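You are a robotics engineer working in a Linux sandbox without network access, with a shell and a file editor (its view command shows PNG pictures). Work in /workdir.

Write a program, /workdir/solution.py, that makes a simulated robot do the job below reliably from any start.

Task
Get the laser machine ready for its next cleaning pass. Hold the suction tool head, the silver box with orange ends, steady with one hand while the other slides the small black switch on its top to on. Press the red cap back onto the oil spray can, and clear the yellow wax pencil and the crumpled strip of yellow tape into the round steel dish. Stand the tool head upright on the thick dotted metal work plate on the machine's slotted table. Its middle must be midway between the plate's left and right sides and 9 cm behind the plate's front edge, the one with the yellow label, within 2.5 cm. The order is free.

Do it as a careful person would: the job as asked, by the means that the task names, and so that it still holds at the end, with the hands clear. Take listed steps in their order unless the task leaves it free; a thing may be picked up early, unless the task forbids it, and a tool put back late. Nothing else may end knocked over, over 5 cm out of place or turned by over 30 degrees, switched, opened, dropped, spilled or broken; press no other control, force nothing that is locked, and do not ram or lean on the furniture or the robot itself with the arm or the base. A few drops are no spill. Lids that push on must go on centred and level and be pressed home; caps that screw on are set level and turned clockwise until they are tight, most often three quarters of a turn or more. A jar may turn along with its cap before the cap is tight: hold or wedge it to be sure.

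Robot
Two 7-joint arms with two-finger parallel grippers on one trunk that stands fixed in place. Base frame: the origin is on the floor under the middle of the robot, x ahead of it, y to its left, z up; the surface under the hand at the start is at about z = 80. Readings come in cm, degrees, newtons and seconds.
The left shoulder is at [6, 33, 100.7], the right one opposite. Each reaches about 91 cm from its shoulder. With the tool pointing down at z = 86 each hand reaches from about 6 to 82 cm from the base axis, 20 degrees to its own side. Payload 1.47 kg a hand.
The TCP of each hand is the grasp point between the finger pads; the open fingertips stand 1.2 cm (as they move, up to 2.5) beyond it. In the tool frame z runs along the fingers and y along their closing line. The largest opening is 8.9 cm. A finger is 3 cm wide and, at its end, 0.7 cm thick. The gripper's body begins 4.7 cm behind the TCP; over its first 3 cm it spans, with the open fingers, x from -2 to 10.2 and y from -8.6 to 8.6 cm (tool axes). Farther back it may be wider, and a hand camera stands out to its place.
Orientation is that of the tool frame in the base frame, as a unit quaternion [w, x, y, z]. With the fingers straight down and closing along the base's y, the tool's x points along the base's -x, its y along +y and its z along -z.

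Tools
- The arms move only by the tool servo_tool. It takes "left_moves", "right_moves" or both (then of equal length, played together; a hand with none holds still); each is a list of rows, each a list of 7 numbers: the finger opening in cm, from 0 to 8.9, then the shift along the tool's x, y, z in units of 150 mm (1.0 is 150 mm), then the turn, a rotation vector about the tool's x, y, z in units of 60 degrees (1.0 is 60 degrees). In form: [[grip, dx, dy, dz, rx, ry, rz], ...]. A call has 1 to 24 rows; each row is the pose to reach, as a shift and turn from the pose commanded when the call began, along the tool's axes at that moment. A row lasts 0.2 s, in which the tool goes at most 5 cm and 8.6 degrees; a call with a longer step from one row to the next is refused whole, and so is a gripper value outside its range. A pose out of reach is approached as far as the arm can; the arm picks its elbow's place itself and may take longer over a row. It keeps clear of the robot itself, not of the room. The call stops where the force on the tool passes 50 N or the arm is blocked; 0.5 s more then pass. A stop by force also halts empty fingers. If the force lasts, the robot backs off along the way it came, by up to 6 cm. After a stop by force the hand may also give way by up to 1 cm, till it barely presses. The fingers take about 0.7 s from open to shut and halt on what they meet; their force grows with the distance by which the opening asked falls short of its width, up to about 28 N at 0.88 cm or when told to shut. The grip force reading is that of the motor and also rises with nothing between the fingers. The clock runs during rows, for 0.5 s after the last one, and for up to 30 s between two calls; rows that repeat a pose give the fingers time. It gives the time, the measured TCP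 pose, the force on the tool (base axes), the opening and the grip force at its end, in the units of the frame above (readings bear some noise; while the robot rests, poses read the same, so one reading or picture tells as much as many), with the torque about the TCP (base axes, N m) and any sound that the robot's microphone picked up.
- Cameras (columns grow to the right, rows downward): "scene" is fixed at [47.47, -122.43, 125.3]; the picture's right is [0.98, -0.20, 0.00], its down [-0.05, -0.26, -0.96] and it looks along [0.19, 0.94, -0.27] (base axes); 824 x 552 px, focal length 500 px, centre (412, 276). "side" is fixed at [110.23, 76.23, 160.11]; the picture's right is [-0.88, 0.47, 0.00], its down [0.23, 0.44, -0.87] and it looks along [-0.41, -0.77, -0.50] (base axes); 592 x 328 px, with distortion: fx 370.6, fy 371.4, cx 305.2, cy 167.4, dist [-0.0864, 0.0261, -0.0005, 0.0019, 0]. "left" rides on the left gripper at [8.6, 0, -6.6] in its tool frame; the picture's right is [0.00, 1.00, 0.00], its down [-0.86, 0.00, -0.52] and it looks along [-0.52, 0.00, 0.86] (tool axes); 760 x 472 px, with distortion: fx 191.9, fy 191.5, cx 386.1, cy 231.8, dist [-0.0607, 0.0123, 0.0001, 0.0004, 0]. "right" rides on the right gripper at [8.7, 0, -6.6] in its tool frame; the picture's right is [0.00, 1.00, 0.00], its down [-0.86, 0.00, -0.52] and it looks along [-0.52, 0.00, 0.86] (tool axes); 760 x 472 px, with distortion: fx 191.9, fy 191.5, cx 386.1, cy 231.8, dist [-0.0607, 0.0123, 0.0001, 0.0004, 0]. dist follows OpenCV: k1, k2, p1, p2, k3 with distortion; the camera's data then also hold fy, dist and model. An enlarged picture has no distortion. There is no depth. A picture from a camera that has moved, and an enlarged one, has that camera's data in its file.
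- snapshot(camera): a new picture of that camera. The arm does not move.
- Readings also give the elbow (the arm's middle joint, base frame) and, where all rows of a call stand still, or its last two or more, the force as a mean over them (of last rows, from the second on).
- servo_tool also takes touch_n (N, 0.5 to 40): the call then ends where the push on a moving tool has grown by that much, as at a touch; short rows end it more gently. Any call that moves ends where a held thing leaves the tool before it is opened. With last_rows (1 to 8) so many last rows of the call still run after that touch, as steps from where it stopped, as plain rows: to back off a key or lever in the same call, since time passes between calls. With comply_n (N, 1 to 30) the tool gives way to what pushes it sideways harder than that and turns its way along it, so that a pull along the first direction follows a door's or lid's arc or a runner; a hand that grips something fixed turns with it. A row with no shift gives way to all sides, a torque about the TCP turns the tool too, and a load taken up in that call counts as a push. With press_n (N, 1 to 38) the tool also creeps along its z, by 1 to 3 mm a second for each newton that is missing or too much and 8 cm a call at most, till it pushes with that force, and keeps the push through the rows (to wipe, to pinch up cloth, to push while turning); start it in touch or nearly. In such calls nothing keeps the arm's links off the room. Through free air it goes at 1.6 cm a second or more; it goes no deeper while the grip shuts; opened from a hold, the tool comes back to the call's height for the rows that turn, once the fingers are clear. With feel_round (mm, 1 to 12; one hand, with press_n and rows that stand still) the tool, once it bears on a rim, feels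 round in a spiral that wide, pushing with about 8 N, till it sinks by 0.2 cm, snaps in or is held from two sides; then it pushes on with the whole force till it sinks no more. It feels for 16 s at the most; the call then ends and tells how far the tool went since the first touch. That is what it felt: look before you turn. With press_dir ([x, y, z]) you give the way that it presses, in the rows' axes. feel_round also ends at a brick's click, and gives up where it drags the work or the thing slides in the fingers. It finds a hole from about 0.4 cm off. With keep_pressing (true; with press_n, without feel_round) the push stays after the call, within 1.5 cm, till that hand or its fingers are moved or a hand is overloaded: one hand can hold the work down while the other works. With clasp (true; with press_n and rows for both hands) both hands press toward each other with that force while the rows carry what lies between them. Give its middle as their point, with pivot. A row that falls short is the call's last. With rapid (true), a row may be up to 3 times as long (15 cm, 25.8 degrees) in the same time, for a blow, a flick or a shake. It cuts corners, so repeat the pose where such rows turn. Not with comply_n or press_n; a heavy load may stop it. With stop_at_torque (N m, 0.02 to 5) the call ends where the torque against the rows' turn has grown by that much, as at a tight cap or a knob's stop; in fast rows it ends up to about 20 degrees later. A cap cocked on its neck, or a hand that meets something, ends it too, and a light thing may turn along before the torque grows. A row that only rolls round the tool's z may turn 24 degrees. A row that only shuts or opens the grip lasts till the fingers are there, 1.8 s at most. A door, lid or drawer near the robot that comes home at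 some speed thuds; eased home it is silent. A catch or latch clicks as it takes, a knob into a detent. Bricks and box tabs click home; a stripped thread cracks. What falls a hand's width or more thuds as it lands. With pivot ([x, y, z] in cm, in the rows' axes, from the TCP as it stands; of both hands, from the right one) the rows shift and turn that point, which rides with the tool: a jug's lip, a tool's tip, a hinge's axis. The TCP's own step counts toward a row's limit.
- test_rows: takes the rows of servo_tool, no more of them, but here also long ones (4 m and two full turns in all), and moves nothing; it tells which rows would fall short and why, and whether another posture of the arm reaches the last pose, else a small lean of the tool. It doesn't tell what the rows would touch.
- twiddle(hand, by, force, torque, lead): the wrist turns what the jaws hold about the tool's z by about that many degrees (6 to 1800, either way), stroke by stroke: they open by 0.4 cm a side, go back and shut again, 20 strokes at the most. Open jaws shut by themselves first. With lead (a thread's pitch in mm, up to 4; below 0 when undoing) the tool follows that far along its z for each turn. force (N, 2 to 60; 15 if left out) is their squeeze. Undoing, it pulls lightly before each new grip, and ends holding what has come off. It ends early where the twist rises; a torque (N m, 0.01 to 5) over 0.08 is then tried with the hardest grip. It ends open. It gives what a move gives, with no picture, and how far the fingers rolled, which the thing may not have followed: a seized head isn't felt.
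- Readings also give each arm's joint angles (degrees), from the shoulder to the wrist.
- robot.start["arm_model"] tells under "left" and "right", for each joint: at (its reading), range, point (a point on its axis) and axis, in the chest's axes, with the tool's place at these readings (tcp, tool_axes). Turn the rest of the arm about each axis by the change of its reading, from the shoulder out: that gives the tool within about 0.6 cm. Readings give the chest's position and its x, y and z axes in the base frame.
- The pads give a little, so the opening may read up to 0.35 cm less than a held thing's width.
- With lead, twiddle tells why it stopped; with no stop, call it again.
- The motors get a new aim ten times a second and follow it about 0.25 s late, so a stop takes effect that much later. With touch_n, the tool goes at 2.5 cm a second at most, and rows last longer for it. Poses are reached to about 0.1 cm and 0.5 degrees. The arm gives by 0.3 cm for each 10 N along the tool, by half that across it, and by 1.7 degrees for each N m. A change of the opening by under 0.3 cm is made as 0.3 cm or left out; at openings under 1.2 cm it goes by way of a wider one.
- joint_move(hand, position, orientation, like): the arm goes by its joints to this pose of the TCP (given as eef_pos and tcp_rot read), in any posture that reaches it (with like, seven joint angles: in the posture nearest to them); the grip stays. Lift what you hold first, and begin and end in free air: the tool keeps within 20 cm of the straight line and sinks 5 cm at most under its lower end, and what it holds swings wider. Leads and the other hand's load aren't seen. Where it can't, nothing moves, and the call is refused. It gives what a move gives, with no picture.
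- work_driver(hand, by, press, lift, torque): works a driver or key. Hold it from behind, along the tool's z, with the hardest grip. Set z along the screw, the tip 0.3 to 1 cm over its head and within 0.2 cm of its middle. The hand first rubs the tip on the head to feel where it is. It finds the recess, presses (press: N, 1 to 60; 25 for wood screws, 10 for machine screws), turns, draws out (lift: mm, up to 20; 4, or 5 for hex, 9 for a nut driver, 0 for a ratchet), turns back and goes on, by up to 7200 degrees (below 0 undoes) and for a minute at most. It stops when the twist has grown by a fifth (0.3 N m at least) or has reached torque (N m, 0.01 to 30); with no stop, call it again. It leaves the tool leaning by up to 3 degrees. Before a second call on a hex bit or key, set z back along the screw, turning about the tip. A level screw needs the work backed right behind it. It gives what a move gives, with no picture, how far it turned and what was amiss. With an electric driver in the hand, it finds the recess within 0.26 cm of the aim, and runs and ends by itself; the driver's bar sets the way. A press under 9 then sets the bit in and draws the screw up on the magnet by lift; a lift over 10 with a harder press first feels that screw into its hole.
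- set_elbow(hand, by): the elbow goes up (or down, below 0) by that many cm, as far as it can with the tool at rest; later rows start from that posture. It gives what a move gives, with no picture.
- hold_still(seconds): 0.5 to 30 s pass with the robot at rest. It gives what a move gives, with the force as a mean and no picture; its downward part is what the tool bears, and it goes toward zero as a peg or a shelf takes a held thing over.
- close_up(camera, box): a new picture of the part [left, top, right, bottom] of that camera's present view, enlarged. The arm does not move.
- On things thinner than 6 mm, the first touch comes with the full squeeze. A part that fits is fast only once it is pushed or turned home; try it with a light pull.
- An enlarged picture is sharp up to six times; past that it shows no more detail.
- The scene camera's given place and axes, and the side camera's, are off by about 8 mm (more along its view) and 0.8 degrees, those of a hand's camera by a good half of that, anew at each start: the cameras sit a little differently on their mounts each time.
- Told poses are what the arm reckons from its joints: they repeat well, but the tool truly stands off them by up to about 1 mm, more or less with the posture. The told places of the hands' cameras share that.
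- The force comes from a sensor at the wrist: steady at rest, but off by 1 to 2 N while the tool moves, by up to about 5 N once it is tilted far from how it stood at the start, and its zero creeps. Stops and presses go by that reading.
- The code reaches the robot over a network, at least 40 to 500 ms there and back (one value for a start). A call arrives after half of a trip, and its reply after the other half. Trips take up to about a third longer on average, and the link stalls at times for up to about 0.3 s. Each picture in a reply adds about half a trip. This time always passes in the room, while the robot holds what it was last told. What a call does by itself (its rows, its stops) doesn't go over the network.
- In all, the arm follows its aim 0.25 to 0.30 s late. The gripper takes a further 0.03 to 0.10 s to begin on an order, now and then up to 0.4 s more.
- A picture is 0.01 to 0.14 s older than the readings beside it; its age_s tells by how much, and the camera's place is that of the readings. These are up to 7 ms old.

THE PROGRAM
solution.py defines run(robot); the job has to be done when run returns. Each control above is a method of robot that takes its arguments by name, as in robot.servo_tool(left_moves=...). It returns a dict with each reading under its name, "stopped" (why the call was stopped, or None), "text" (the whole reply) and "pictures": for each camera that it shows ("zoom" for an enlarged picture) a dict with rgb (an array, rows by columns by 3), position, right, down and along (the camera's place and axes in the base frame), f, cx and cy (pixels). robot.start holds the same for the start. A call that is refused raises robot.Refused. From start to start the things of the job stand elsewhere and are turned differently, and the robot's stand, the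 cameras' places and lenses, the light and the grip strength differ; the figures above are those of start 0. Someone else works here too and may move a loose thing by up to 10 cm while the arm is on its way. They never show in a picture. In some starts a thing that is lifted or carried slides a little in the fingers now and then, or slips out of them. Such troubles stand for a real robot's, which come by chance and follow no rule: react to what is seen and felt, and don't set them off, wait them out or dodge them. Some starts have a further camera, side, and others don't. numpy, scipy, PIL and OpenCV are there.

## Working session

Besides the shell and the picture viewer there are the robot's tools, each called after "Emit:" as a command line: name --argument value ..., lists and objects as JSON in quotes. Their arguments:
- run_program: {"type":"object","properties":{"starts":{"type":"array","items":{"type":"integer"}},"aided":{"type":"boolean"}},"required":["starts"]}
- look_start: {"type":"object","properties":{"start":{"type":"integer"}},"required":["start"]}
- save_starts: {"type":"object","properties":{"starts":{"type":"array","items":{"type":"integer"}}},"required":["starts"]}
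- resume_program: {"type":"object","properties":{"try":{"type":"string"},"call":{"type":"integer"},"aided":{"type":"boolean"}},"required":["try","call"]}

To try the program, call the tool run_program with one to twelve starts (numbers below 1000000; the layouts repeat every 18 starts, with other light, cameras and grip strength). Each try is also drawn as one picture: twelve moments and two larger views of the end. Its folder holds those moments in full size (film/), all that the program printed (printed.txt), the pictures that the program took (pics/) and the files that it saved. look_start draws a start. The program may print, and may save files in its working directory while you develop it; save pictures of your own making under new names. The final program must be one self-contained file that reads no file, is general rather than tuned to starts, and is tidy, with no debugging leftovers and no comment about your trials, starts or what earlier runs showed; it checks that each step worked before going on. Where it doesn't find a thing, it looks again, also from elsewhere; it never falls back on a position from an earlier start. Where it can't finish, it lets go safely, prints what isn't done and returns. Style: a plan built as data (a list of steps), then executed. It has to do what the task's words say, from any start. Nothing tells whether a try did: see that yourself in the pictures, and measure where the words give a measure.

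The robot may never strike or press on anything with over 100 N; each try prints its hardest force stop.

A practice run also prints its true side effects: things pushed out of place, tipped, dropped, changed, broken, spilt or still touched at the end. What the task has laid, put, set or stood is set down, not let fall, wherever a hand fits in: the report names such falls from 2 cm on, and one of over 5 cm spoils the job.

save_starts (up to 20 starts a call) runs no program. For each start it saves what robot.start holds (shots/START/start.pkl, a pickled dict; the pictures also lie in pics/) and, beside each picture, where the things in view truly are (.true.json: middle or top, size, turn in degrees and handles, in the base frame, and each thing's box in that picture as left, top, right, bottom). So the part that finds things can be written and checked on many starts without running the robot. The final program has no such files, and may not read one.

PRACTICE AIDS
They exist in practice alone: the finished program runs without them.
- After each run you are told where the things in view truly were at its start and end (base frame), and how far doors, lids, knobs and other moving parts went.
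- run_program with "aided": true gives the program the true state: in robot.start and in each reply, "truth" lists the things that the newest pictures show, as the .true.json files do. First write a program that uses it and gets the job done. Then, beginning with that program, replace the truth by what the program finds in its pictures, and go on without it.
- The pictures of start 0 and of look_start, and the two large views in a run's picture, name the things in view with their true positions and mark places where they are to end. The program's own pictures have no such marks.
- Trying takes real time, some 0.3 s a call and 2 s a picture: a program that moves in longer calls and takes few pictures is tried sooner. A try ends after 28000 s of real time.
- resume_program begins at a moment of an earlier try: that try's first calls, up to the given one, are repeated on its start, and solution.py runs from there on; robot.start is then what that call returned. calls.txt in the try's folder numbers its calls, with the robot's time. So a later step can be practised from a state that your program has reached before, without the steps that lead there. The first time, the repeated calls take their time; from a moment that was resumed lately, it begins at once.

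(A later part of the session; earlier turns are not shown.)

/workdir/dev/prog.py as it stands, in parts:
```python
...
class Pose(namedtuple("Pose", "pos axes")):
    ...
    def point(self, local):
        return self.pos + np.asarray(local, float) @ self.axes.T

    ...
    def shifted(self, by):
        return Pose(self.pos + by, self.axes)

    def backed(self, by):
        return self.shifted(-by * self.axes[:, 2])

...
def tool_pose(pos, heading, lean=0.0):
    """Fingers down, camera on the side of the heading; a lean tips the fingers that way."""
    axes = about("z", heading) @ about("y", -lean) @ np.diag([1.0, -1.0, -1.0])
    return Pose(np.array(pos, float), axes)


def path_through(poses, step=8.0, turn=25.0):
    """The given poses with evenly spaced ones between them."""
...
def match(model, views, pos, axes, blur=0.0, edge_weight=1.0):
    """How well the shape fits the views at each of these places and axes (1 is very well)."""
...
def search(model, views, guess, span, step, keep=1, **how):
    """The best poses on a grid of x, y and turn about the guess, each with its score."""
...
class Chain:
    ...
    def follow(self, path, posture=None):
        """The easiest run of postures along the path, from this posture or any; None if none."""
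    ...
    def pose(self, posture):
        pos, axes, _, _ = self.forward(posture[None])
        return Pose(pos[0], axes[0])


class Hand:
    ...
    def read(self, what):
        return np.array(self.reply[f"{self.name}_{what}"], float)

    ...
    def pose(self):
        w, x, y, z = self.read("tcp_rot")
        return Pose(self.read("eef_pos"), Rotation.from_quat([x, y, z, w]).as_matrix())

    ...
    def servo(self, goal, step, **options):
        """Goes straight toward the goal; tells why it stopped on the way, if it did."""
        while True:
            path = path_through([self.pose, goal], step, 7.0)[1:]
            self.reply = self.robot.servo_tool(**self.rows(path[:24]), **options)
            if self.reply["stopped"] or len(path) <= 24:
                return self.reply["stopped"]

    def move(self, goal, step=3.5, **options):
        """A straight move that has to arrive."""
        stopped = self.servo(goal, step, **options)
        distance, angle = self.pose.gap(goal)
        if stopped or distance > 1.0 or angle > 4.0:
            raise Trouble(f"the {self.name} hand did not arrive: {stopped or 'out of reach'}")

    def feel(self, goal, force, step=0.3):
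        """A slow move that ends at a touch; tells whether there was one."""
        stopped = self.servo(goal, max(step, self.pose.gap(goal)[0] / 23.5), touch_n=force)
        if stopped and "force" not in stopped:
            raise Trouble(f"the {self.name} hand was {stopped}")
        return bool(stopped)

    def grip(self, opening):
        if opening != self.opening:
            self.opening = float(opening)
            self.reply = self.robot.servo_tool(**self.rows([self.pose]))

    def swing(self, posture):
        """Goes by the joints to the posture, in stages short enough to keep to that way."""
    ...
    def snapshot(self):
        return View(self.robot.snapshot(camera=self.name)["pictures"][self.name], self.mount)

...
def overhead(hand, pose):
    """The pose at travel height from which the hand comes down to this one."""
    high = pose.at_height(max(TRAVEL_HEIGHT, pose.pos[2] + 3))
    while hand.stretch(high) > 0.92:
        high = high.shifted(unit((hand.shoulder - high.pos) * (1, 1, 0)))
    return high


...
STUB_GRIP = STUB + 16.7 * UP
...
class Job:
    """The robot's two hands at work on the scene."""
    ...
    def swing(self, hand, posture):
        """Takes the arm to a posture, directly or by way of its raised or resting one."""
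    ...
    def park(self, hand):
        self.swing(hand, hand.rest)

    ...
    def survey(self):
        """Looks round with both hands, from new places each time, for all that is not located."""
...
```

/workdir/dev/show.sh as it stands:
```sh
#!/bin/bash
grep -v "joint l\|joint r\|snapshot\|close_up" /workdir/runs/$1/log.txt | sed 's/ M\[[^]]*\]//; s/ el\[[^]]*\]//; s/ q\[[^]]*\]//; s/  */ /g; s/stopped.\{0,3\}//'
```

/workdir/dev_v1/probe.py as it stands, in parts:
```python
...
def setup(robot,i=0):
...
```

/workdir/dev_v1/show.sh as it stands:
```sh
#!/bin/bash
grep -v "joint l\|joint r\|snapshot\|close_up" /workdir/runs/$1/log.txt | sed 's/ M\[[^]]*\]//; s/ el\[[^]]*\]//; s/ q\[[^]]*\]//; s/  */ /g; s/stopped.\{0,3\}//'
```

View /workdir/runs/014_start14/film.png

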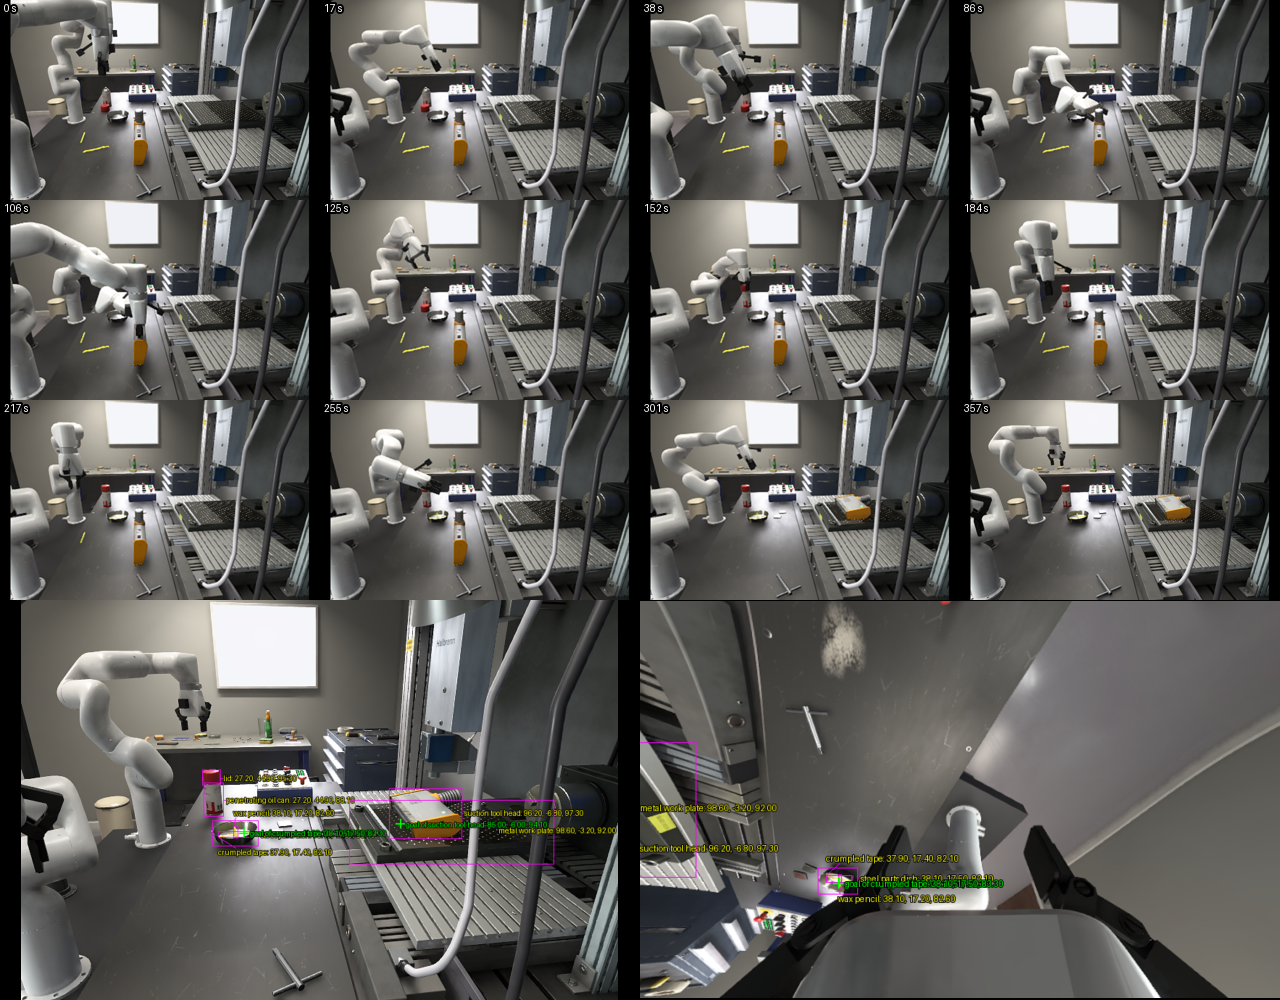

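```bash
cd /workdir && bash dev/show.sh 014_start13 | tail -n 66 | cut -c1-200 | grep -v "locate\|polish\|calib"; bash dev/show.sh 013_start9 | grep -B6 -A6 "held thing" | cut -c1-200 | head -20;  bash dev/show.sh 013_start6 | grep -B6 -A6 "held thing" | cut -c1-200 | head -20; tail -qn1 runs/014*/log.txt
```

```text
#131 t196 servo r p[ 42.37 -27.8 87.99] F[ 0.3 0.3 -0.4] w1.4 gf24.4 
#132 t199 servo r p[30.87 4.56 88.04] F[-0.1 0.6 -0.1] w1.4 gf23.8 
 TRUTH tape [30.9, 4.6, 85.7] yaw -80.0 tilt 1
#134 t200 servo r p[30.85 4.36 87.51] F[ 0.3 0.7 -0.6] w1.4 gf24.0 
#135 t203 servo r {'touch_n': 2} p[30.82 4.51 84.7 ] F[0.3 0. 0.4] w1.4 gf24.0  row 12 (right hand): the force on the tool changed by as much as was asked; the commanded pose now 
#136 t204 servo r p[30.83 4.49 84.81] F[ 0.2 0.1 -0.4] w1.4 gf23.7 
#137 t204 servo r p[30.84 4.49 84.81] F[ 0.3 0.1 -0.5] w2.32 gf0.0 
#138 t206 servo r p[30.81 4.45 96.79] F[ 0.3 -0.2 -0.5] w2.32 gf0.0 
 TRUTH tape [30.8, 4.6, 82.3] yaw -80.0 tilt 0
#140 t209 servo r p[ 30.89 4.39 102.78] F[ 0.5 0.1 -0.5] w2.32 gf0.1 
#141 t210 servo r p[ 30.85 4.4 110.99] F[ 0.5 0.2 -0.3] w2.32 gf0.1 
#145 test right every row is in reach
 > begin right of 8 lean 75 [ 45. -10. 111.] [ 45. -10. 107.] [ 48. -10. 102.] [ 54. -10. 97.] [ 54. -10. 113.] [ 90. -26. 113.] [ 90. -26. 111.] [ 79. -25. 114.] hd -3
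#146 t217 servo r p[ 44.61 -10.24 111.03] F[0.4 1.3 0. ] w8.88 gf0.1 
#147 t218 servo r p[ 44.53 -10.17 106.64] F[ 0. 1.6 -0.3] w8.88 gf0.0 
#150 t220 servo r p[ 48.37 -10.08 102.22] F[ 0.6 1.6 -0.4] w8.88 gf0.1 
#153 t224 servo r {'touch_n': 4} p[53.66 -9.63 96.73] F[ 0.2 1.7 -0.3] w8.88 gf0.0 
#156 t226 servo r p[53.65 -9.68 96.72] F[ 0.1 1.8 -0.4] w4.04 gf23.8 
#157 t228 servo r p[ 53.62 -9.66 112.65] F[ -0.1 1. -11.2] w4.08 gf23.5 
#158 t229 servo r p[ 68.22 -15.93 112.95] F[ 0.2 1.6 -0.1] w0.0 gf19.4 ['heard: thud']  row 5 (right hand): the held thing left the tool; the commanded pose is now the measured one
PRINT Trying to stand the tool head on the work plate: the right hand did not arrive:  row 5 (right hand): the held thing left the tool; the commanded pose is now the measured one
#159 t230 servo r p[ 68.23 -15.97 112.93] F[ 0.1 1.5 -0.6] w8.88 gf0.1 
#164 t240 servo l p[ 39.99 25.01 113.99] F[ 0.6 -0.2 0.4] w8.88 gf0.2 
 TRUTH head [63.7, -19.6, 89.7] yaw -87.0 tilt 0
 > settle whole n10 0.66 [ 63.79 -19.55 80.05] 2.7
 > hunt whole pts715 0.66 [ 63.53 -19.65 79.98] 2.3 tilt 1.2 z[0.02 0.02 1. ]
 > find head 0.89 [ 63.9 -19.53 80. ] 2.4
#192 test right every row is in reach
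 > begin right of 8 lean 75 [ 55. -14. 111.] [ 55. -14. 107.] [ 58. -14. 102.] [ 64. -14. 97.] [ 64. -14. 113.] [ 90. -26. 113.] [ 90. -26. 111.] [ 79. -25. 114.] hd -3
#193 t286 servo r p[ 54.79 -14.33 106.69] F[ 0.1 1.3 -0.2] w8.88 gf0.1 
#196 t288 servo r p[ 58.27 -14.14 102.15] F[ 0.6 1.3 -0.4] w8.88 gf0.1 
#199 t292 servo r {'touch_n': 4} p[ 63.53 -13.96 96.7 ] F[ 0.2 1.4 -0.4] w8.88 gf0.0 
#202 t294 servo r p[ 63.57 -14. 96.7 ] F[0.3 0.5 0. ] w4.04 gf23.6 
#203 t296 servo r p[ 63.52 -13.88 112.69] F[ 0.7 0.9 -10.7] w4.08 gf23.8 
#204 t299 servo r p[ 81.16 -21.8 112.77] F[ 0.1 1.1 -11.8] w4.08 gf24.1 
#205 t301 servo r p[ 90.25 -25.67 112.64] F[ 0.6 1.1 -11.6] w4.08 gf24.1 
 TRUTH head [90.3, -31.2, 105.5] yaw -91.0 tilt 2
 > settle head n1 0.99 [ 90.42 -30.85 95.99] 1.6 tilt 1.6 z[-0.02 -0.02 1. ]
 > held_head CHANGED expected [ 89.84 -31.12 95.92] -2.8
#207 t303 servo r p[ 90.46 -25.72 111.76] F[ 0.5 1.1 -12.7] w4.08 gf24.1 
#208 t305 servo r {'touch_n': 8} p[ 90.33 -25.7 110.67] F[ 0.7 -0.2 -7.1] w4.08 gf23.8  row 8 (right hand): the force on the tool changed by as much as was asked; the commanded pose now l
#209 t308 servo r p[ 90.34 -25.62 110.48] F[ 0.8 1.1 -0.5] w8.84 gf0.0 
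#210 t310 servo r p[ 78.96 -24.23 113.75] F[ 0.5 0.9 -0.6] w8.84 gf0.1 
 TRUTH head [89.9, -31.3, 103.5] yaw -96.0 tilt 0
#213 t312 servo r p[ 62.53 -24.22 113.78] F[ 0.2 0.8 -0.6] w8.84 gf0.0 
PRINT All done.
real 521 cpu 67
 > locate head n1 1.17 [44.1 -0.26 80. ] -1.0
 > polish head zoom 1.13 [44.06 -0.23 80. ] -0.8
#277 t468 servo r {'touch_n': 4} p[44.29 5.37 96.74] F[-0.1 -1.4 -1. ] w8.88 gf0.1 
 > locate head n1 0.70 [44.29 -0.2 80. ] 2.0
 > polish head zoom 0.61 [44.27 -0.22 80. ] 1.8
#280 t471 servo r p[44.3 5.36 96.73] F[ 0.2 -1. -1.1] w4.03 gf27.6 
#281 t472 servo r p[ 44.33 5.35 106.06] F[ 0. -1.7 -1.5] w0.0 gf19.4  row 6 (right hand): the held thing left the tool; the commanded pose is now the measured one
PRINT Trying to stand the tool head on the work plate: the right hand did not arrive:  row 6 (right hand): the held thing left the tool; the commanded pose is now the measured one
#282 t474 servo r p[ 44.32 5.35 106.07] F[ 0.1 -1.5 -1.2] w3.0 gf0.0 
#283 t475 servo r p[ 44.32 5.36 112.08] F[ 0.1 -1.5 -1.5] w3.0 gf0.0 
#284 t476 servo r p[ 44.34 5.35 115.05] F[-0.3 -1.3 -1.2] w3.0 gf0.1 
#288 test right every row is in reach
 > begin right of 8 lean 55 [ 35. 4. 111.] [ 35. 4. 107.] [ 39. 5. 102.] [44. 5. 97.] [ 44. 5. 113.] [ 85. -1. 113.] [ 85. -1. 111.] [ 75. -2. 118.] hd 7
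#289 t485 servo r p[ 35.42 4.35 110.99] F[ 0.3 -1.2 -1.3] w8.88 gf0.0 
 > polish head zoom 1.30 [ 50.66 -11.22 80. ] 0.7
#159 t244 servo r {'touch_n': 4} p[50.84 -5.58 96.72] F[ 0.2 -0.2 0. ] w8.88 gf0.0 
 > locate head n1 1.06 [ 50.69 -11.16 80. ] 1.1
 > polish head zoom 1.00 [ 50.64 -11.16 80. ] 0.7
#162 t246 servo r p[50.8 -5.53 96.75] F[ 1.1 2.1 -0.5] w4.0 gf27.3 
#163 t248 servo r p[ 50.87 -5.59 113.2 ] F[ 0.7 -0.1 -11.6] w4.0 gf27.8 
#164 t253 servo r p[ 84.67 -20.64 114.28] F[ 0.4 -0.8 -0.3] w0.0 gf17.8  row 19 (right hand): the held thing left the tool; the commanded pose is now the measured one
PRINT Trying to stand the tool head on the work plate: the right hand did not arrive:  row 19 (right hand): the held thing left the tool; the commanded pose is now the measured one
#165 t255 servo r p[ 84.66 -20.6 114.16] F[ 1. -1.1 -0.3] w3.0 gf0.4 
#166 t257 servo r p[ 57.3 -20.53 114.14] F[-0.1 -0.6 -0.8] w3.0 gf0.1 
#168 test right every row is in reach
 > begin right of 8 lean 75 [ 42. -7. 111.] [ 42. -7. 107.] [ 45. -7. 102.] [51. -6. 97.] [ 51. -6. 113.] [ 85. -21. 113.] [ 85. -21. 111.] [ 73. -22. 114.] hd 9
#169 t261 servo r p[ 41.86 -7.15 111.01] F[ 0.6 -0.5 -0.4] w8.88 gf0.1 
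#170 t262 servo r p[ 41.86 -7.16 106.72] F[ 0.3 -0.5 -0.5] w8.88 gf0.1 
real 521 cpu 67
real 1272 cpu 751
real 469 cpu 55
```

```bash
cd /workdir && bash dev/show.sh 014_start15 | grep -B12 -A14 "PRINT Trying" | cut -c1-200; grep "held_head\|settle head" -B1 runs/014_start15/log.txt | cut -c1-200
```

```text
 > polish head zoom 0.99 [41.44 -9.86 80. ] 0.8
 > slider_travel 0.95
#56 t102 servo r p[ 41.14 -15.32 107.97] F[-0.2 0.1 -0.1] w0.0 gf22.7 
#57 t102 servo r p[ 41.13 -15.3 111.02] F[-0.4 -0.2 0.4] w0.0 gf23.0 
#60 t107 servo l p[41.55 -4.22 96.75] F[ 0.2 -0.3 -0.1] w8.89 gf0.0 
#61 t109 servo l p[ 35.41 2.31 106.62] F[ 0. -0.1 0.2] w8.89 gf0.1 
#62 t112 servo l p[ 35.44 2.35 112.76] F[ 0.3 -0.3 0.1] w8.89 gf0.1 
#63 t112 servo l p[ 35.46 2.39 115.64] F[-0.1 -0.3 0.2] w8.89 gf0.1 
#68 test right every row is in reach
 > begin right of 8 lean 0 [ 22. 21. 111.] [23. 24. 95.] [23. 24. 90.] [23. 24. 83.] [ 22. 21. 111.] [ 30. 14. 105.] hd 89
#69 t124 servo r p[ 22.18 21.11 111.01] F[-0.1 -0.2 -0.2] w8.89 gf0.1 
#70 t126 servo r p[ 22.59 22.59 102.72] F[-0.2 0.2 0.1] w8.89 gf0.0 
PRINT Trying to press the cap onto the can: the right hand did not arrive: out of reach
#71 t127 servo r p[ 22.64 22.56 108.64] F[-0.1 -0.1 0.1] w8.89 gf0.1 
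#72 t128 servo r p[ 22.03 20.67 111.75] F[ 0.1 -0.4 0.2] w8.89 gf0.0 
#74 test right right hand would fall short: row 2, 3, 4, 5 (row 2: the arm would meet the other arm; short by 7.7 cm and 0.0 degrees; another posture of the arm reaches the last pose)
#76 test right right hand would fall short: row 2, 3, 4, 5 (row 2: the arm would meet the other arm; short by 10.2 cm and 0.0 degrees; another posture of the arm reaches the last pose)
#79 test right right hand would fall short: row 3, 4, 5 (row 3: the arm would meet the other arm; short by 4.4 cm and 0.0 degrees; another posture of the arm reaches the last pose)
#83 test left every row is in reach
 > begin left of 8 lean 0 [ 23. 24. 111.] [23. 24. 95.] [23. 24. 90.] [23. 24. 83.] [ 23. 24. 111.] [ 30. 14. 105.] hd 70
#84 t145 servo l p[23.05 23.94 95.21] F[-0.4 0.3 0.3] w8.89 gf0.1 
 > locate cap n1 1.56 [23. 23.93 80. ] 0.0
#86 t146 servo l p[22.97 23.84 89.68] F[0. 0. 0.3] w8.89 gf0.0 
 > locate cap n1 1.49 [23.07 23.83 80. ] 0.0
#88 t150 servo l {'touch_n': 3} p[22.99 23.86 83.2 ] F[-0.2 0. 0.4] w8.89 gf0.1 
#89 t152 servo l p[23. 23.84 83.23] F[-0.2 0.1 0.6] w6.04 gf12.5 
#90 test left every row is in reach
#178 snapshot right pic41
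   > settle head n1 0.97 [ 85.1  -31.05  95.99] 0.2 tilt 1.0 z[-0.02 -0.    1.  ]
   > held_head same expected [ 84.95 -31.09  95.97] 0.4
```

```bash
cd /workdir && sed -n '158,166p' runs/014_start14/calls.txt | cut -c1-200; cat dev/probe.py; cat > solution.py <<'EOF'
import numpy as np
def run(robot):
    for k in range(14):
        r=robot.snapshot(camera='left')
        t=[t for t in r.get('truth',[]) if t['name']=='suction tool head']
        print(r.get('time_s'),[(x['centre'],x.get('tilt'),x.get('yaw')) for x in t],r.get('left_grip_width'),r.get('left_force'),r.get('left_moment'))
    r=robot.hold_still(seconds=1); print(r['time_s'],r['left_grip_width'],r['left_force'])
EOF
```

```text
158 268.9 s servo_tool
159 271.4 s servo_tool
160 274.4 s servo_tool
161 274.8 s snapshot
162 276.9 s servo_tool
163 279.4 s servo_tool
164 281.9 s servo_tool
165 284.1 s joint_move
166 286.1 s joint_move
import sys,pickle; sys.path.insert(0,'/workdir/dev')
from prog import *
from trace_run import Spy
def setup(robot,i=0):
    f=open('log.txt','w')
    def log(*a): print(*a,file=f,flush=True)
    s0=pickle.load(open(f'/workdir/shots/{i}/start.pkl','rb'))
    if 'arm_model' not in robot.start: robot.start.update(arm_model=s0['arm_model'])
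    spy=Spy(robot,log); L,R=[Hand(spy,n) for n in('left','right')]
    def truth(name='suction tool head',cam='scene'):
        rep=robot.snapshot(camera=cam); t=[t for t in rep['truth'] if t['name']==name]
        log('   TRUTH',[(x['centre'],x.get('yaw'),x.get('tilt'),x.get('handles')) for x in t]); return t[0] if t else None
    return spy,L,R,log,truth
```

Emit:
resume_program --try "014_start14" --call 160 --aided true

```text
start 14: the program ran to its end; ended at 282 s after 15 calls; force stops 0; side effects: tool head is still touched; picture: runs/015_start14/film.png
truly, at the start (base frame, cm): suction tool head middle [52.1, -19.7, 89.7], turned -90.0 degrees; tool head switch middle [51.9, -27.5, 92.8], slid to 0.0 (shut 0.0, open 0.9); penetrating oil can middle [27.3, 45.0, 88.1], turned -61.0 degrees; wax pencil middle [20.8, -4.0, 80.4], turned 5.0 degrees; steel parts dish middle [38.1, 17.5, 82.1], turned 75.0 degrees; crumpled tape middle [30.3, -16.1, 80.2], turned 17.0 degrees; metal work plate middle [98.6, -3.2, 92.0], turned -90.0 degrees
truly, at the end (base frame, cm): suction tool head middle [84.9, -6.0, 105.2], turned -90.0 degrees; tool head switch middle [84.5, -14.7, 108.3], slid to 0.9 (shut 0.0, open 0.9); penetrating oil can middle [27.2, 44.9, 88.1], turned -61.0 degrees; wax pencil middle [38.1, 17.2, 82.6], turned 10.0 degrees; steel parts dish middle [38.1, 17.5, 82.1], turned 74.0 degrees; crumpled tape middle [37.9, 17.4, 82.1], turned 23.0 degrees; metal work plate middle [98.6, -3.2, 92.0], turned -90.0 degrees; slotted table middle [94.4, -5.0, 88.3], slid to 0.0 (shut -0.4, open 19.0); laser head middle [94.2, -14.8, 142.0], slid to 0.0 (shut -4.0, open 5.8); second chuck jaw middle [121.7, -11.8, 100.9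], slid to 0.0 (shut -0.1, open 1.3); first chuck jaw middle [121.7, -17.9, 100.9], slid to 0.0 (shut -0.1, open 1.3); third chuck jaw middle [121.7, -14.8, 95.7], slid to -0.0 (shut -0.1, open 1.3)
truly, parts that move: tool head switch slides from 0 (shut) to 9 (open) mm: 0 at the start, 0 to 9 on the way, 9 at the end; chuck turn key slides from 0 (shut) to 4 (open) mm: -0 at the start, -0 to -0 on the way, -0 at the end; emergency stop slides from 0 (shut) to 7 (open) mm: 0 at the start, 0 to 0 on the way, 0 at the end; load key slides from 0 (shut) to 4 (open) mm: -0 at the start, -0 to -0 on the way, -0 at the end; head up key slides from 0 (shut) to 4 (open) mm: -0 at the start, -0 to -0 on the way, -0 at the end; park key slides from 0 (shut) to 4 (open) mm: -0 at the start, -0 to -0 on the way, -0 at the end; power dial turns from 0 (shut) to 120 (open) degrees: 60 at the start, 60 to 60 on the way, 60 at the end; head down key slides from 0 (shut) to 4 (open) mm: -0 at the start, -0 to -0 on the way, -0 at the end
None [([84.9, -6.0, 105.2], 1, -90.0)] None None None
None [([84.9, -6.0, 105.2], 1, -90.0)] None None None
None [([84.9, -6.0, 105.2], 1, -90.0)] None None None
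None [([84.9, -6.0, 105.2], 1, -90.0)] None None None
None [([84.9, -6.0, 105.2], 1, -90.0)] None None None
None [([84.9, -6.0, 105.2], 1, -90.0)] None None None
None [([84.9, -6.0, 105.2], 1, -90.0)] None None None
None [([84.9, -6.0, 105.2], 1, -90.0)] None None None
None [([84.9, -6.0, 105.2], 1, -90.0)] None None None
None [([84.9, -6.0, 105.2], 1, -90.0)] None None None
None [([84.9, -6.0, 105.2], 1, -90.0)] None None None
None [([84.9, -6.0, 105.2], 1, -90.0)] None None None
None [([84.9, -6.0, 105.2], 1, -90.0)] None None None
None [([84.9, -6.0, 105.2], 1, -90.0)] None None None
282.2 4.05 [0.7, 2.7, -14.5]
```

```bash
cd /workdir && cat > solution.py <<'EOF'
import sys; sys.path.insert(0,'/workdir/dev')
from probe import *
def run(robot):
    spy,L,R,log,truth=setup(robot,14)
    L.grip(3.1); truth(cam='left')
    print(L.servo(L.pose.shifted((0.5,0,-0.3)),0.2),L.width,L.read('force'))
    for k in range(3): print(truth(cam='left')['centre'])
    print(L.feel(L.pose.shifted((0,0,-3)),8),L.width,L.read('force'))
    t=truth(cam='left'); print(t['centre'],t['tilt'])
EOF
```

```text
(no output)
```

Emit:
resume_program --try "014_start14" --call 160 --aided true

```text
start 14: the program ran to its end; ended at 283 s after 8 calls; force stops 0; side effects: tool head is still touched; picture: runs/016_start14/film.png
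truly, at the start (base frame, cm): suction tool head middle [52.1, -19.7, 89.7], turned -90.0 degrees; tool head switch middle [51.9, -27.5, 92.8], slid to 0.0 (shut 0.0, open 0.9); penetrating oil can middle [27.3, 45.0, 88.1], turned -61.0 degrees; wax pencil middle [20.8, -4.0, 80.4], turned 5.0 degrees; steel parts dish middle [38.1, 17.5, 82.1], turned 75.0 degrees; crumpled tape middle [30.3, -16.1, 80.2], turned 17.0 degrees; metal work plate middle [98.6, -3.2, 92.0], turned -90.0 degrees
truly, at the end (base frame, cm): suction tool head middle [85.2, -6.0, 103.6], turned -90.0 degrees; tool head switch middle [84.8, -14.7, 106.7], slid to 0.9 (shut 0.0, open 0.9); penetrating oil can middle [27.2, 44.9, 88.1], turned -61.0 degrees; wax pencil middle [38.1, 17.2, 82.6], turned 10.0 degrees; steel parts dish middle [38.1, 17.5, 82.1], turned 74.0 degrees; crumpled tape middle [37.9, 17.4, 82.1], turned 23.0 degrees; metal work plate middle [98.6, -3.2, 92.0], turned -90.0 degrees; slotted table middle [94.4, -5.0, 88.3], slid to 0.0 (shut -0.4, open 19.0); laser head middle [94.2, -14.8, 142.0], slid to 0.0 (shut -4.0, open 5.8); second chuck jaw middle [121.7, -11.8, 100.9], slid to 0.0 (shut -0.1, open 1.3); first chuck jaw middle [121.7, -17.9, 100.9], slid to 0.0 (shut -0.1, open 1.3); third chuck jaw middle [121.7, -14.8, 95.7], slid to -0.0 (shut -0.1, open 1.3)
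truly, parts that move: tool head switch slides from 0 (shut) to 9 (open) mm: 0 at the start, 0 to 9 on the way, 9 at the end; slotted table slides from -4 (shut) to 190 (open) mm: 0 at the start, 0 to 0 on the way, 0 at the end; laser head slides from -40 (shut) to 58 (open) mm: 0 at the start, 0 to 0 on the way, 0 at the end; second chuck jaw slides from -1 (shut) to 13 (open) mm: 0 at the start, 0 to 0 on the way, 0 at the end; first chuck jaw slides from -1 (shut) to 13 (open) mm: 0 at the start, 0 to 0 on the way, 0 at the end; third chuck jaw slides from -1 (shut) to 13 (open) mm: -0 at the start, -0 to -0 on the way, -0 at the end
None 4.05 [  1.    2.7 -14.6]
[85.3, -6.1, 104.9]
[85.3, -6.0, 104.9]
[85.3, -6.0, 104.9]
True 4.07 [ 2.1  1.5 -7.9]
[85.2, -6.0, 103.6] 2
```

```bash
cd /workdir && cat > solution.py <<'EOF'
import sys; sys.path.insert(0,'/workdir/dev')
from probe import *
def run(robot):
    spy,L,R,log,truth=setup(robot,6)
    def T():
        t=truth(cam='scene'); print(t['centre'],t['tilt'],t['yaw'],'| hand',R.pose.pos.round(1),R.width,R.read('force'),R.read('moment')); return t
    t=T(); print({k:v for k,v in t.items() if k not in('box',)})
    job=Job(spy); job.first_pictures={}; job.hands=[L,R]; job.survey(); h=job.scene.poses['head']
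    print('head',h.pos.round(1),h.axes.round(2).T,h.point((0,0,9.7)).round(1))
    stub=h.point(STUB_GRIP); print('stub',stub)
    g=tool_pose(stub,h.turn,30)
    job.park(L); job.swing(R,R.chain.follow(path_through([overhead(R,g.backed(13)),g.backed(13),g]))[0])
    R.move(g.backed(13)); R.move(g.backed(6)); print(R.feel(g,4,.5)); R.grip(3.1); T()
    for k in range(7):
        R.servo(R.pose.shifted((1,0,4)),1.0); T()
EOF
```

```text
(no output)
```

Emit:
resume_program --try "013_start6" --call 166 --aided true

```text
start 6: the program ran to its end; ended at 347 s after 48 calls; force stops 0; side effects: tool head is still touched; picture: runs/017_start6/film.png
truly, at the start (base frame, cm): suction tool head middle [50.7, -10.9, 89.7], turned -90.0 degrees; tool head switch middle [50.4, -18.7, 92.8], slid to 0.0 (shut 0.0, open 0.9); penetrating oil can middle [39.7, 31.1, 88.1], turned -126.0 degrees; wax pencil middle [42.5, -26.3, 80.4], turned -13.0 degrees; steel parts dish middle [34.7, 0.1, 82.1], turned 110.0 degrees; crumpled tape middle [24.0, -22.5, 80.2], turned -145.0 degrees; metal work plate middle [98.6, -23.2, 92.0], turned -90.0 degrees; lid middle [27.0, 23.5, 82.3], turned -90.0 degrees; load key middle [47.8, 37.0, 88.1], slid to -0.0 (shut 0.0, open 0.4); chuck turn key middle [52.4, 35.6, 88.1], slid to -0.0 (shut 0.0, open 0.4); sooty test piece middle [51.5, 8.5, 80.4], turned -102.0 degrees; head up key middle [52.4, 39.9, 88.1], slid to -0.0 (shut 0.0, open 0.4); rusty test piece middle [55.0, 16.5, 80.4], turned -82.0 degrees; park key middle [47.8, 43.5, 88.1], slid to -0.0 (shut 0.0, open 0.4); power dial middle [57.9, 37.5, 88.3], turned to 60.0 degrees (shut 0.0, open 120.0); head down key middle [52.4, 44.2, 88.1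], slid to -0.0 (shut 0.0, open 0.4)
truly, at the end (base frame, cm): suction tool head middle [63.7, -27.9, 104.0], turned -89.0 degrees; tool head switch middle [63.6, -37.0, 105.5], slid to 0.9 (shut 0.0, open 0.9); penetrating oil can middle [39.8, 31.0, 88.1], turned -126.0 degrees; wax pencil middle [34.5, -0.1, 81.8], turned -9.0 degrees; steel parts dish middle [34.7, 0.1, 82.1], turned 110.0 degrees; crumpled tape middle [35.1, -0.6, 82.2], turned -136.0 degrees; metal work plate middle [98.6, -23.2, 92.0], turned -90.0 degrees; start key middle [47.8, 60.0, 88.1], slid to -0.0 (shut 0.0, open 0.4); stop key middle [47.8, 53.5, 88.1], slid to -0.0 (shut 0.0, open 0.4); lid middle [39.8, 31.0, 95.3], turned -90.0 degrees; park key middle [47.8, 43.5, 88.1], slid to -0.0 (shut 0.0, open 0.4); slotted table middle [94.4, -25.0, 88.3], slid to -0.0 (shut -0.4, open 19.0); head right key middle [52.4, 57.1, 88.1], slid to -0.0 (shut 0.0, open 0.4); head left key middle [52.4, 61.4, 88.1], slid to -0.0 (shut 0.0, open 0.4); table out key middle [52.4, 52.8, 88.1], slid to -0.0 (shut 0.0, open 0.4); table in key middle [52.4, 48.5, 88.1], slid to -0.0 (shut 0.0, open 0.4)
truly, parts that move: tool head switch slides from 0 (shut) to 9 (open) mm: 0 at the start, 0 to 9 on the way, 9 at the end; load key slides from 0 (shut) to 4 (open) mm: -0 at the start, -0 to -0 on the way, -0 at the end; chuck turn key slides from 0 (shut) to 4 (open) mm: -0 at the start, -0 to -0 on the way, -0 at the end; head up key slides from 0 (shut) to 4 (open) mm: -0 at the start, -0 to -0 on the way, -0 at the end; park key slides from 0 (shut) to 4 (open) mm: -0 at the start, -0 to -0 on the way, -0 at the end; power dial turns from 0 (shut) to 120 (open) degrees: 60 at the start, 60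 to 60 on the way, 60 at the end; head down key slides from 0 (shut) to 4 (open) mm: -0 at the start, -0 to -0 on the way, -0 at the end; emergency stop slides from 0 (shut) to 7 (open) mm: 0 at the start, 0 to 0 on the way, 0 at the end
[60.8, -28.6, 85.5] 112 -89.0 | hand [ 57.3 -20.6 114.1] 3.0 [-0.1 -0.6 -0.8] [ 0.04 -0.11  0.07]
{'name': 'suction tool head', 'centre': [60.8, -28.6, 85.5], 'size': [22.5, 6.5, 19.4], 'yaw': -89.0, 'tilt': 112, 'foot_top_z': [78.6, 92.4], 'handles': [[54.4, -23.2, 83.0]]}
head [ 69.7 -28.6  89.2] [[-0.38  0.03  0.93]
 [-0.01  1.   -0.03]
 [-0.93 -0.02 -0.38]] [ 60.7 -28.8  85.5]
stub [ 54.09 -23.3   82.88]
False
[60.8, -28.7, 85.5] 112 -89.0 | hand [ 54.  -23.2  82.9] 4.04 [-1.9  1.3  0. ] [-0.04  0.    0.07]
[62.2, -28.9, 87.3] 93 -90.0 | hand [ 55.1 -23.4  86.7] 4.04 [-0.1 -0.2 -6.1] [ 0.16  0.13 -0.09]
[63.0, -28.8, 89.9] 77 -89.0 | hand [ 56.1 -23.3  90.9] 4.04 [ 1.4 -0.3 -6.8] [0.12 0.14 0.02]
[63.4, -28.7, 92.3] 58 -88.0 | hand [ 57.1 -23.3  94.9] 4.04 [ 0.6  0.4 -5.5] [-0.01  0.04  0.18]
[60.5, -27.9, 91.8] 11 -90.0 | hand [ 58.  -23.4  98.4] 4.0 [ -1.1   1.  -12.5] [ 0.44  0.25 -0.05]
[61.7, -27.8, 96.0] 10 -90.0 | hand [ 59.  -23.2 102.9] 4.0 [  0.3  -0.5 -11.8] [0.51 0.28 0.03]
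[62.7, -27.8, 100.0] 10 -89.0 | hand [ 60.  -23.2 106.8] 4.0 [  0.2  -0.1 -11.6] [0.46 0.28 0.02]
[63.7, -27.9, 104.0] 10 -89.0 | hand [ 61.  -23.3 110.8] 4.0 [  0.   -0.4 -11.7] [0.48 0.22 0.03]
```

```bash
cd /workdir && cat > tmp/m1.py <<'EOF'
import re,glob,numpy as np
np.set_printoptions(precision=2,suppress=True)
for f in sorted(glob.glob('runs/01[234]_start*/log.txt')):
    L=[l for l in open(f) if re.match(r'#\d+ t\d+ servo',l) or 'TRUTH head' in l]
    V=lambda l,k:np.array(re.search(k+r'\[([^]]*)\]',l)[1].split(),float)
    for i,l in enumerate(L):
        if 'TRUTH' in l or i<3 or 'TRUTH' in L[i-1] or 'TRUTH' in L[i-2]: continue
        if V(l,'F')[2]-V(L[i-1],'F')[2]<-8 and ' w4.' in l and ' w4.' in L[i-1]:
            t=V(L[i-2],'M'); print(f[5:16],'tare',t,'shut',V(L[i-1],'M')-t,'up',V(l,'M')-t,V(l,'F')-V(L[i-2],'F'),[V(x,'M')-t for x in L[i+1:i+3] if 'TRUTH' not in x and ' w4.' in x],re.search('gf(\S+)',l)[1])
EOF
python tmp/m1.py 2>/dev/null
```

```text
012_start2/ tare [ 0.04 -0.04  0.13] shut [-0.27 -0.01 -0.11] up [ 0.54 -0.04 -0.01] [  0.    0.  -11.2] [array([ 0.54, -0.06, -0.04]), array([ 0.64, -0.08, -0.04])] 27.9
012_start3/ tare [0.07 0.08 0.13] shut [-0.09  0.06 -0.03] up [0.53 0.05 0.02] [  0.2  -0.2 -11. ] [array([ 0.52, -0.02, -0.04]), array([0.13, 0.1 , 0.  ])] 26.2
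012_start4/ tare [-0.07  0.3   0.  ] shut [ 0.18 -0.15 -0.3 ] up [ 0.55 -0.05 -0.02] [ -0.3   0.4 -11.1] [array([ 0.62, -0.1 , -0.01]), array([ 0.32, -0.15,  0.04])] 27.9
013_start10 tare [0.01 0.08 0.05] shut [-0.33 -0.05  0.16] up [0.56 0.03 0.02] [  0.3  -0.2 -11.5] [array([0.56, 0.09, 0.03]), array([0.06, 0.11, 0.02])] 28.0
013_start11 tare [ 0.06 -0.31  0.27] shut [0.1  0.25 0.16] up [ 0.55 -0.02  0.01] [  0.1  -0.2 -10.6] [array([ 0.59, -0.06,  0.02]), array([ 0.59, -0.03,  0.04])] 25.2
013_start12 tare [-0.05 -0.06  0.02] shut [0.11 0.03 0.11] up [ 0.44 -0.09 -0.03] [  0.2   0.1 -10.9] [array([ 0.44, -0.11, -0.04]), array([ 0.14, -0.11,  0.02])] 27.7
013_start12 tare [ 0.04 -0.04  0.12] shut [0.06 0.15 0.28] up [ 0.56 -0.1   0.  ] [  0.2   0.  -11.5] [array([ 0.57, -0.04,  0.01]), array([ 0.62, -0.1 , -0.04])] 28.0
013_start5/ tare [0.02 0.04 0.  ] shut [-0.41  0.13  0.08] up [ 0.56 -0.1  -0.02] [ -0.1   0.2 -11.6] [array([ 0.57, -0.1 , -0.08]), array([ 0.53,  0.11, -0.05])] 27.3
013_start6/ tare [ 0.   -0.01  0.02] shut [-0.04 -0.25  0.08] up [ 0.6  -0.06  0.05] [  0.5   0.1 -11.6] [] 27.8
013_start7/ tare [-0.04 -0.03 -0.07] shut [-0.07  0.02 -0.16] up [0.59 0.01 0.03] [  0.2  -0.2 -11.8] [array([ 0.59, -0.01,  0.  ]), array([0.26, 0.09, 0.03])] 27.9
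013_start8/ tare [ 0.06 -0.02  0.01] shut [ 0.14 -0.09  0.2 ] up [ 0.51 -0.04 -0.03] [  0.3   0.2 -11.3] [array([ 0.49,  0.1 , -0.03]), array([ 0.53,  0.  , -0.12])] 27.8
013_start9/ tare [ 0.13 -0.09  0.16] shut [0.1  0.04 0.27] up [ 0.57 -0.08  0.02] [  0.   -0.1 -11.8] [array([ 0.56, -0.07,  0.01]), array([ 0.33, -0.05,  0.  ])] 27.5
014_start13 tare [-0.07 -0.05 -0.25] shut [-0.14 -0.05 -0.28] up [ 0.53 -0.02  0.04] [ -0.3  -0.7 -10.9] [] 23.5
014_start13 tare [-0.07 -0.07 -0.2 ] shut [-0.03  0.12  0.01] up [0.52 0.17 0.03] [  0.5  -0.5 -10.3] [array([0.58, 0.02, 0.02]), array([0.58, 0.03, 0.03])] 23.8
014_start14 tare [-0.19 -0.31 -0.35] shut [ 0.08  0.1  -0.2 ] up [ 0.57 -0.08  0.03] [  0.2  -0.2 -11.4] [array([ 0.55, -0.06,  0.  ]), array([ 0.59, -0.11,  0.03])] 27.5
014_start15 tare [0.   0.04 0.02] shut [-0.15  0.02 -0.25] up [ 0.49 -0.07 -0.03] [ -0.6  -0.3 -11.5] [array([ 0.58, -0.11,  0.01]), array([ 0.55, -0.08, -0.04])] 28.0
```

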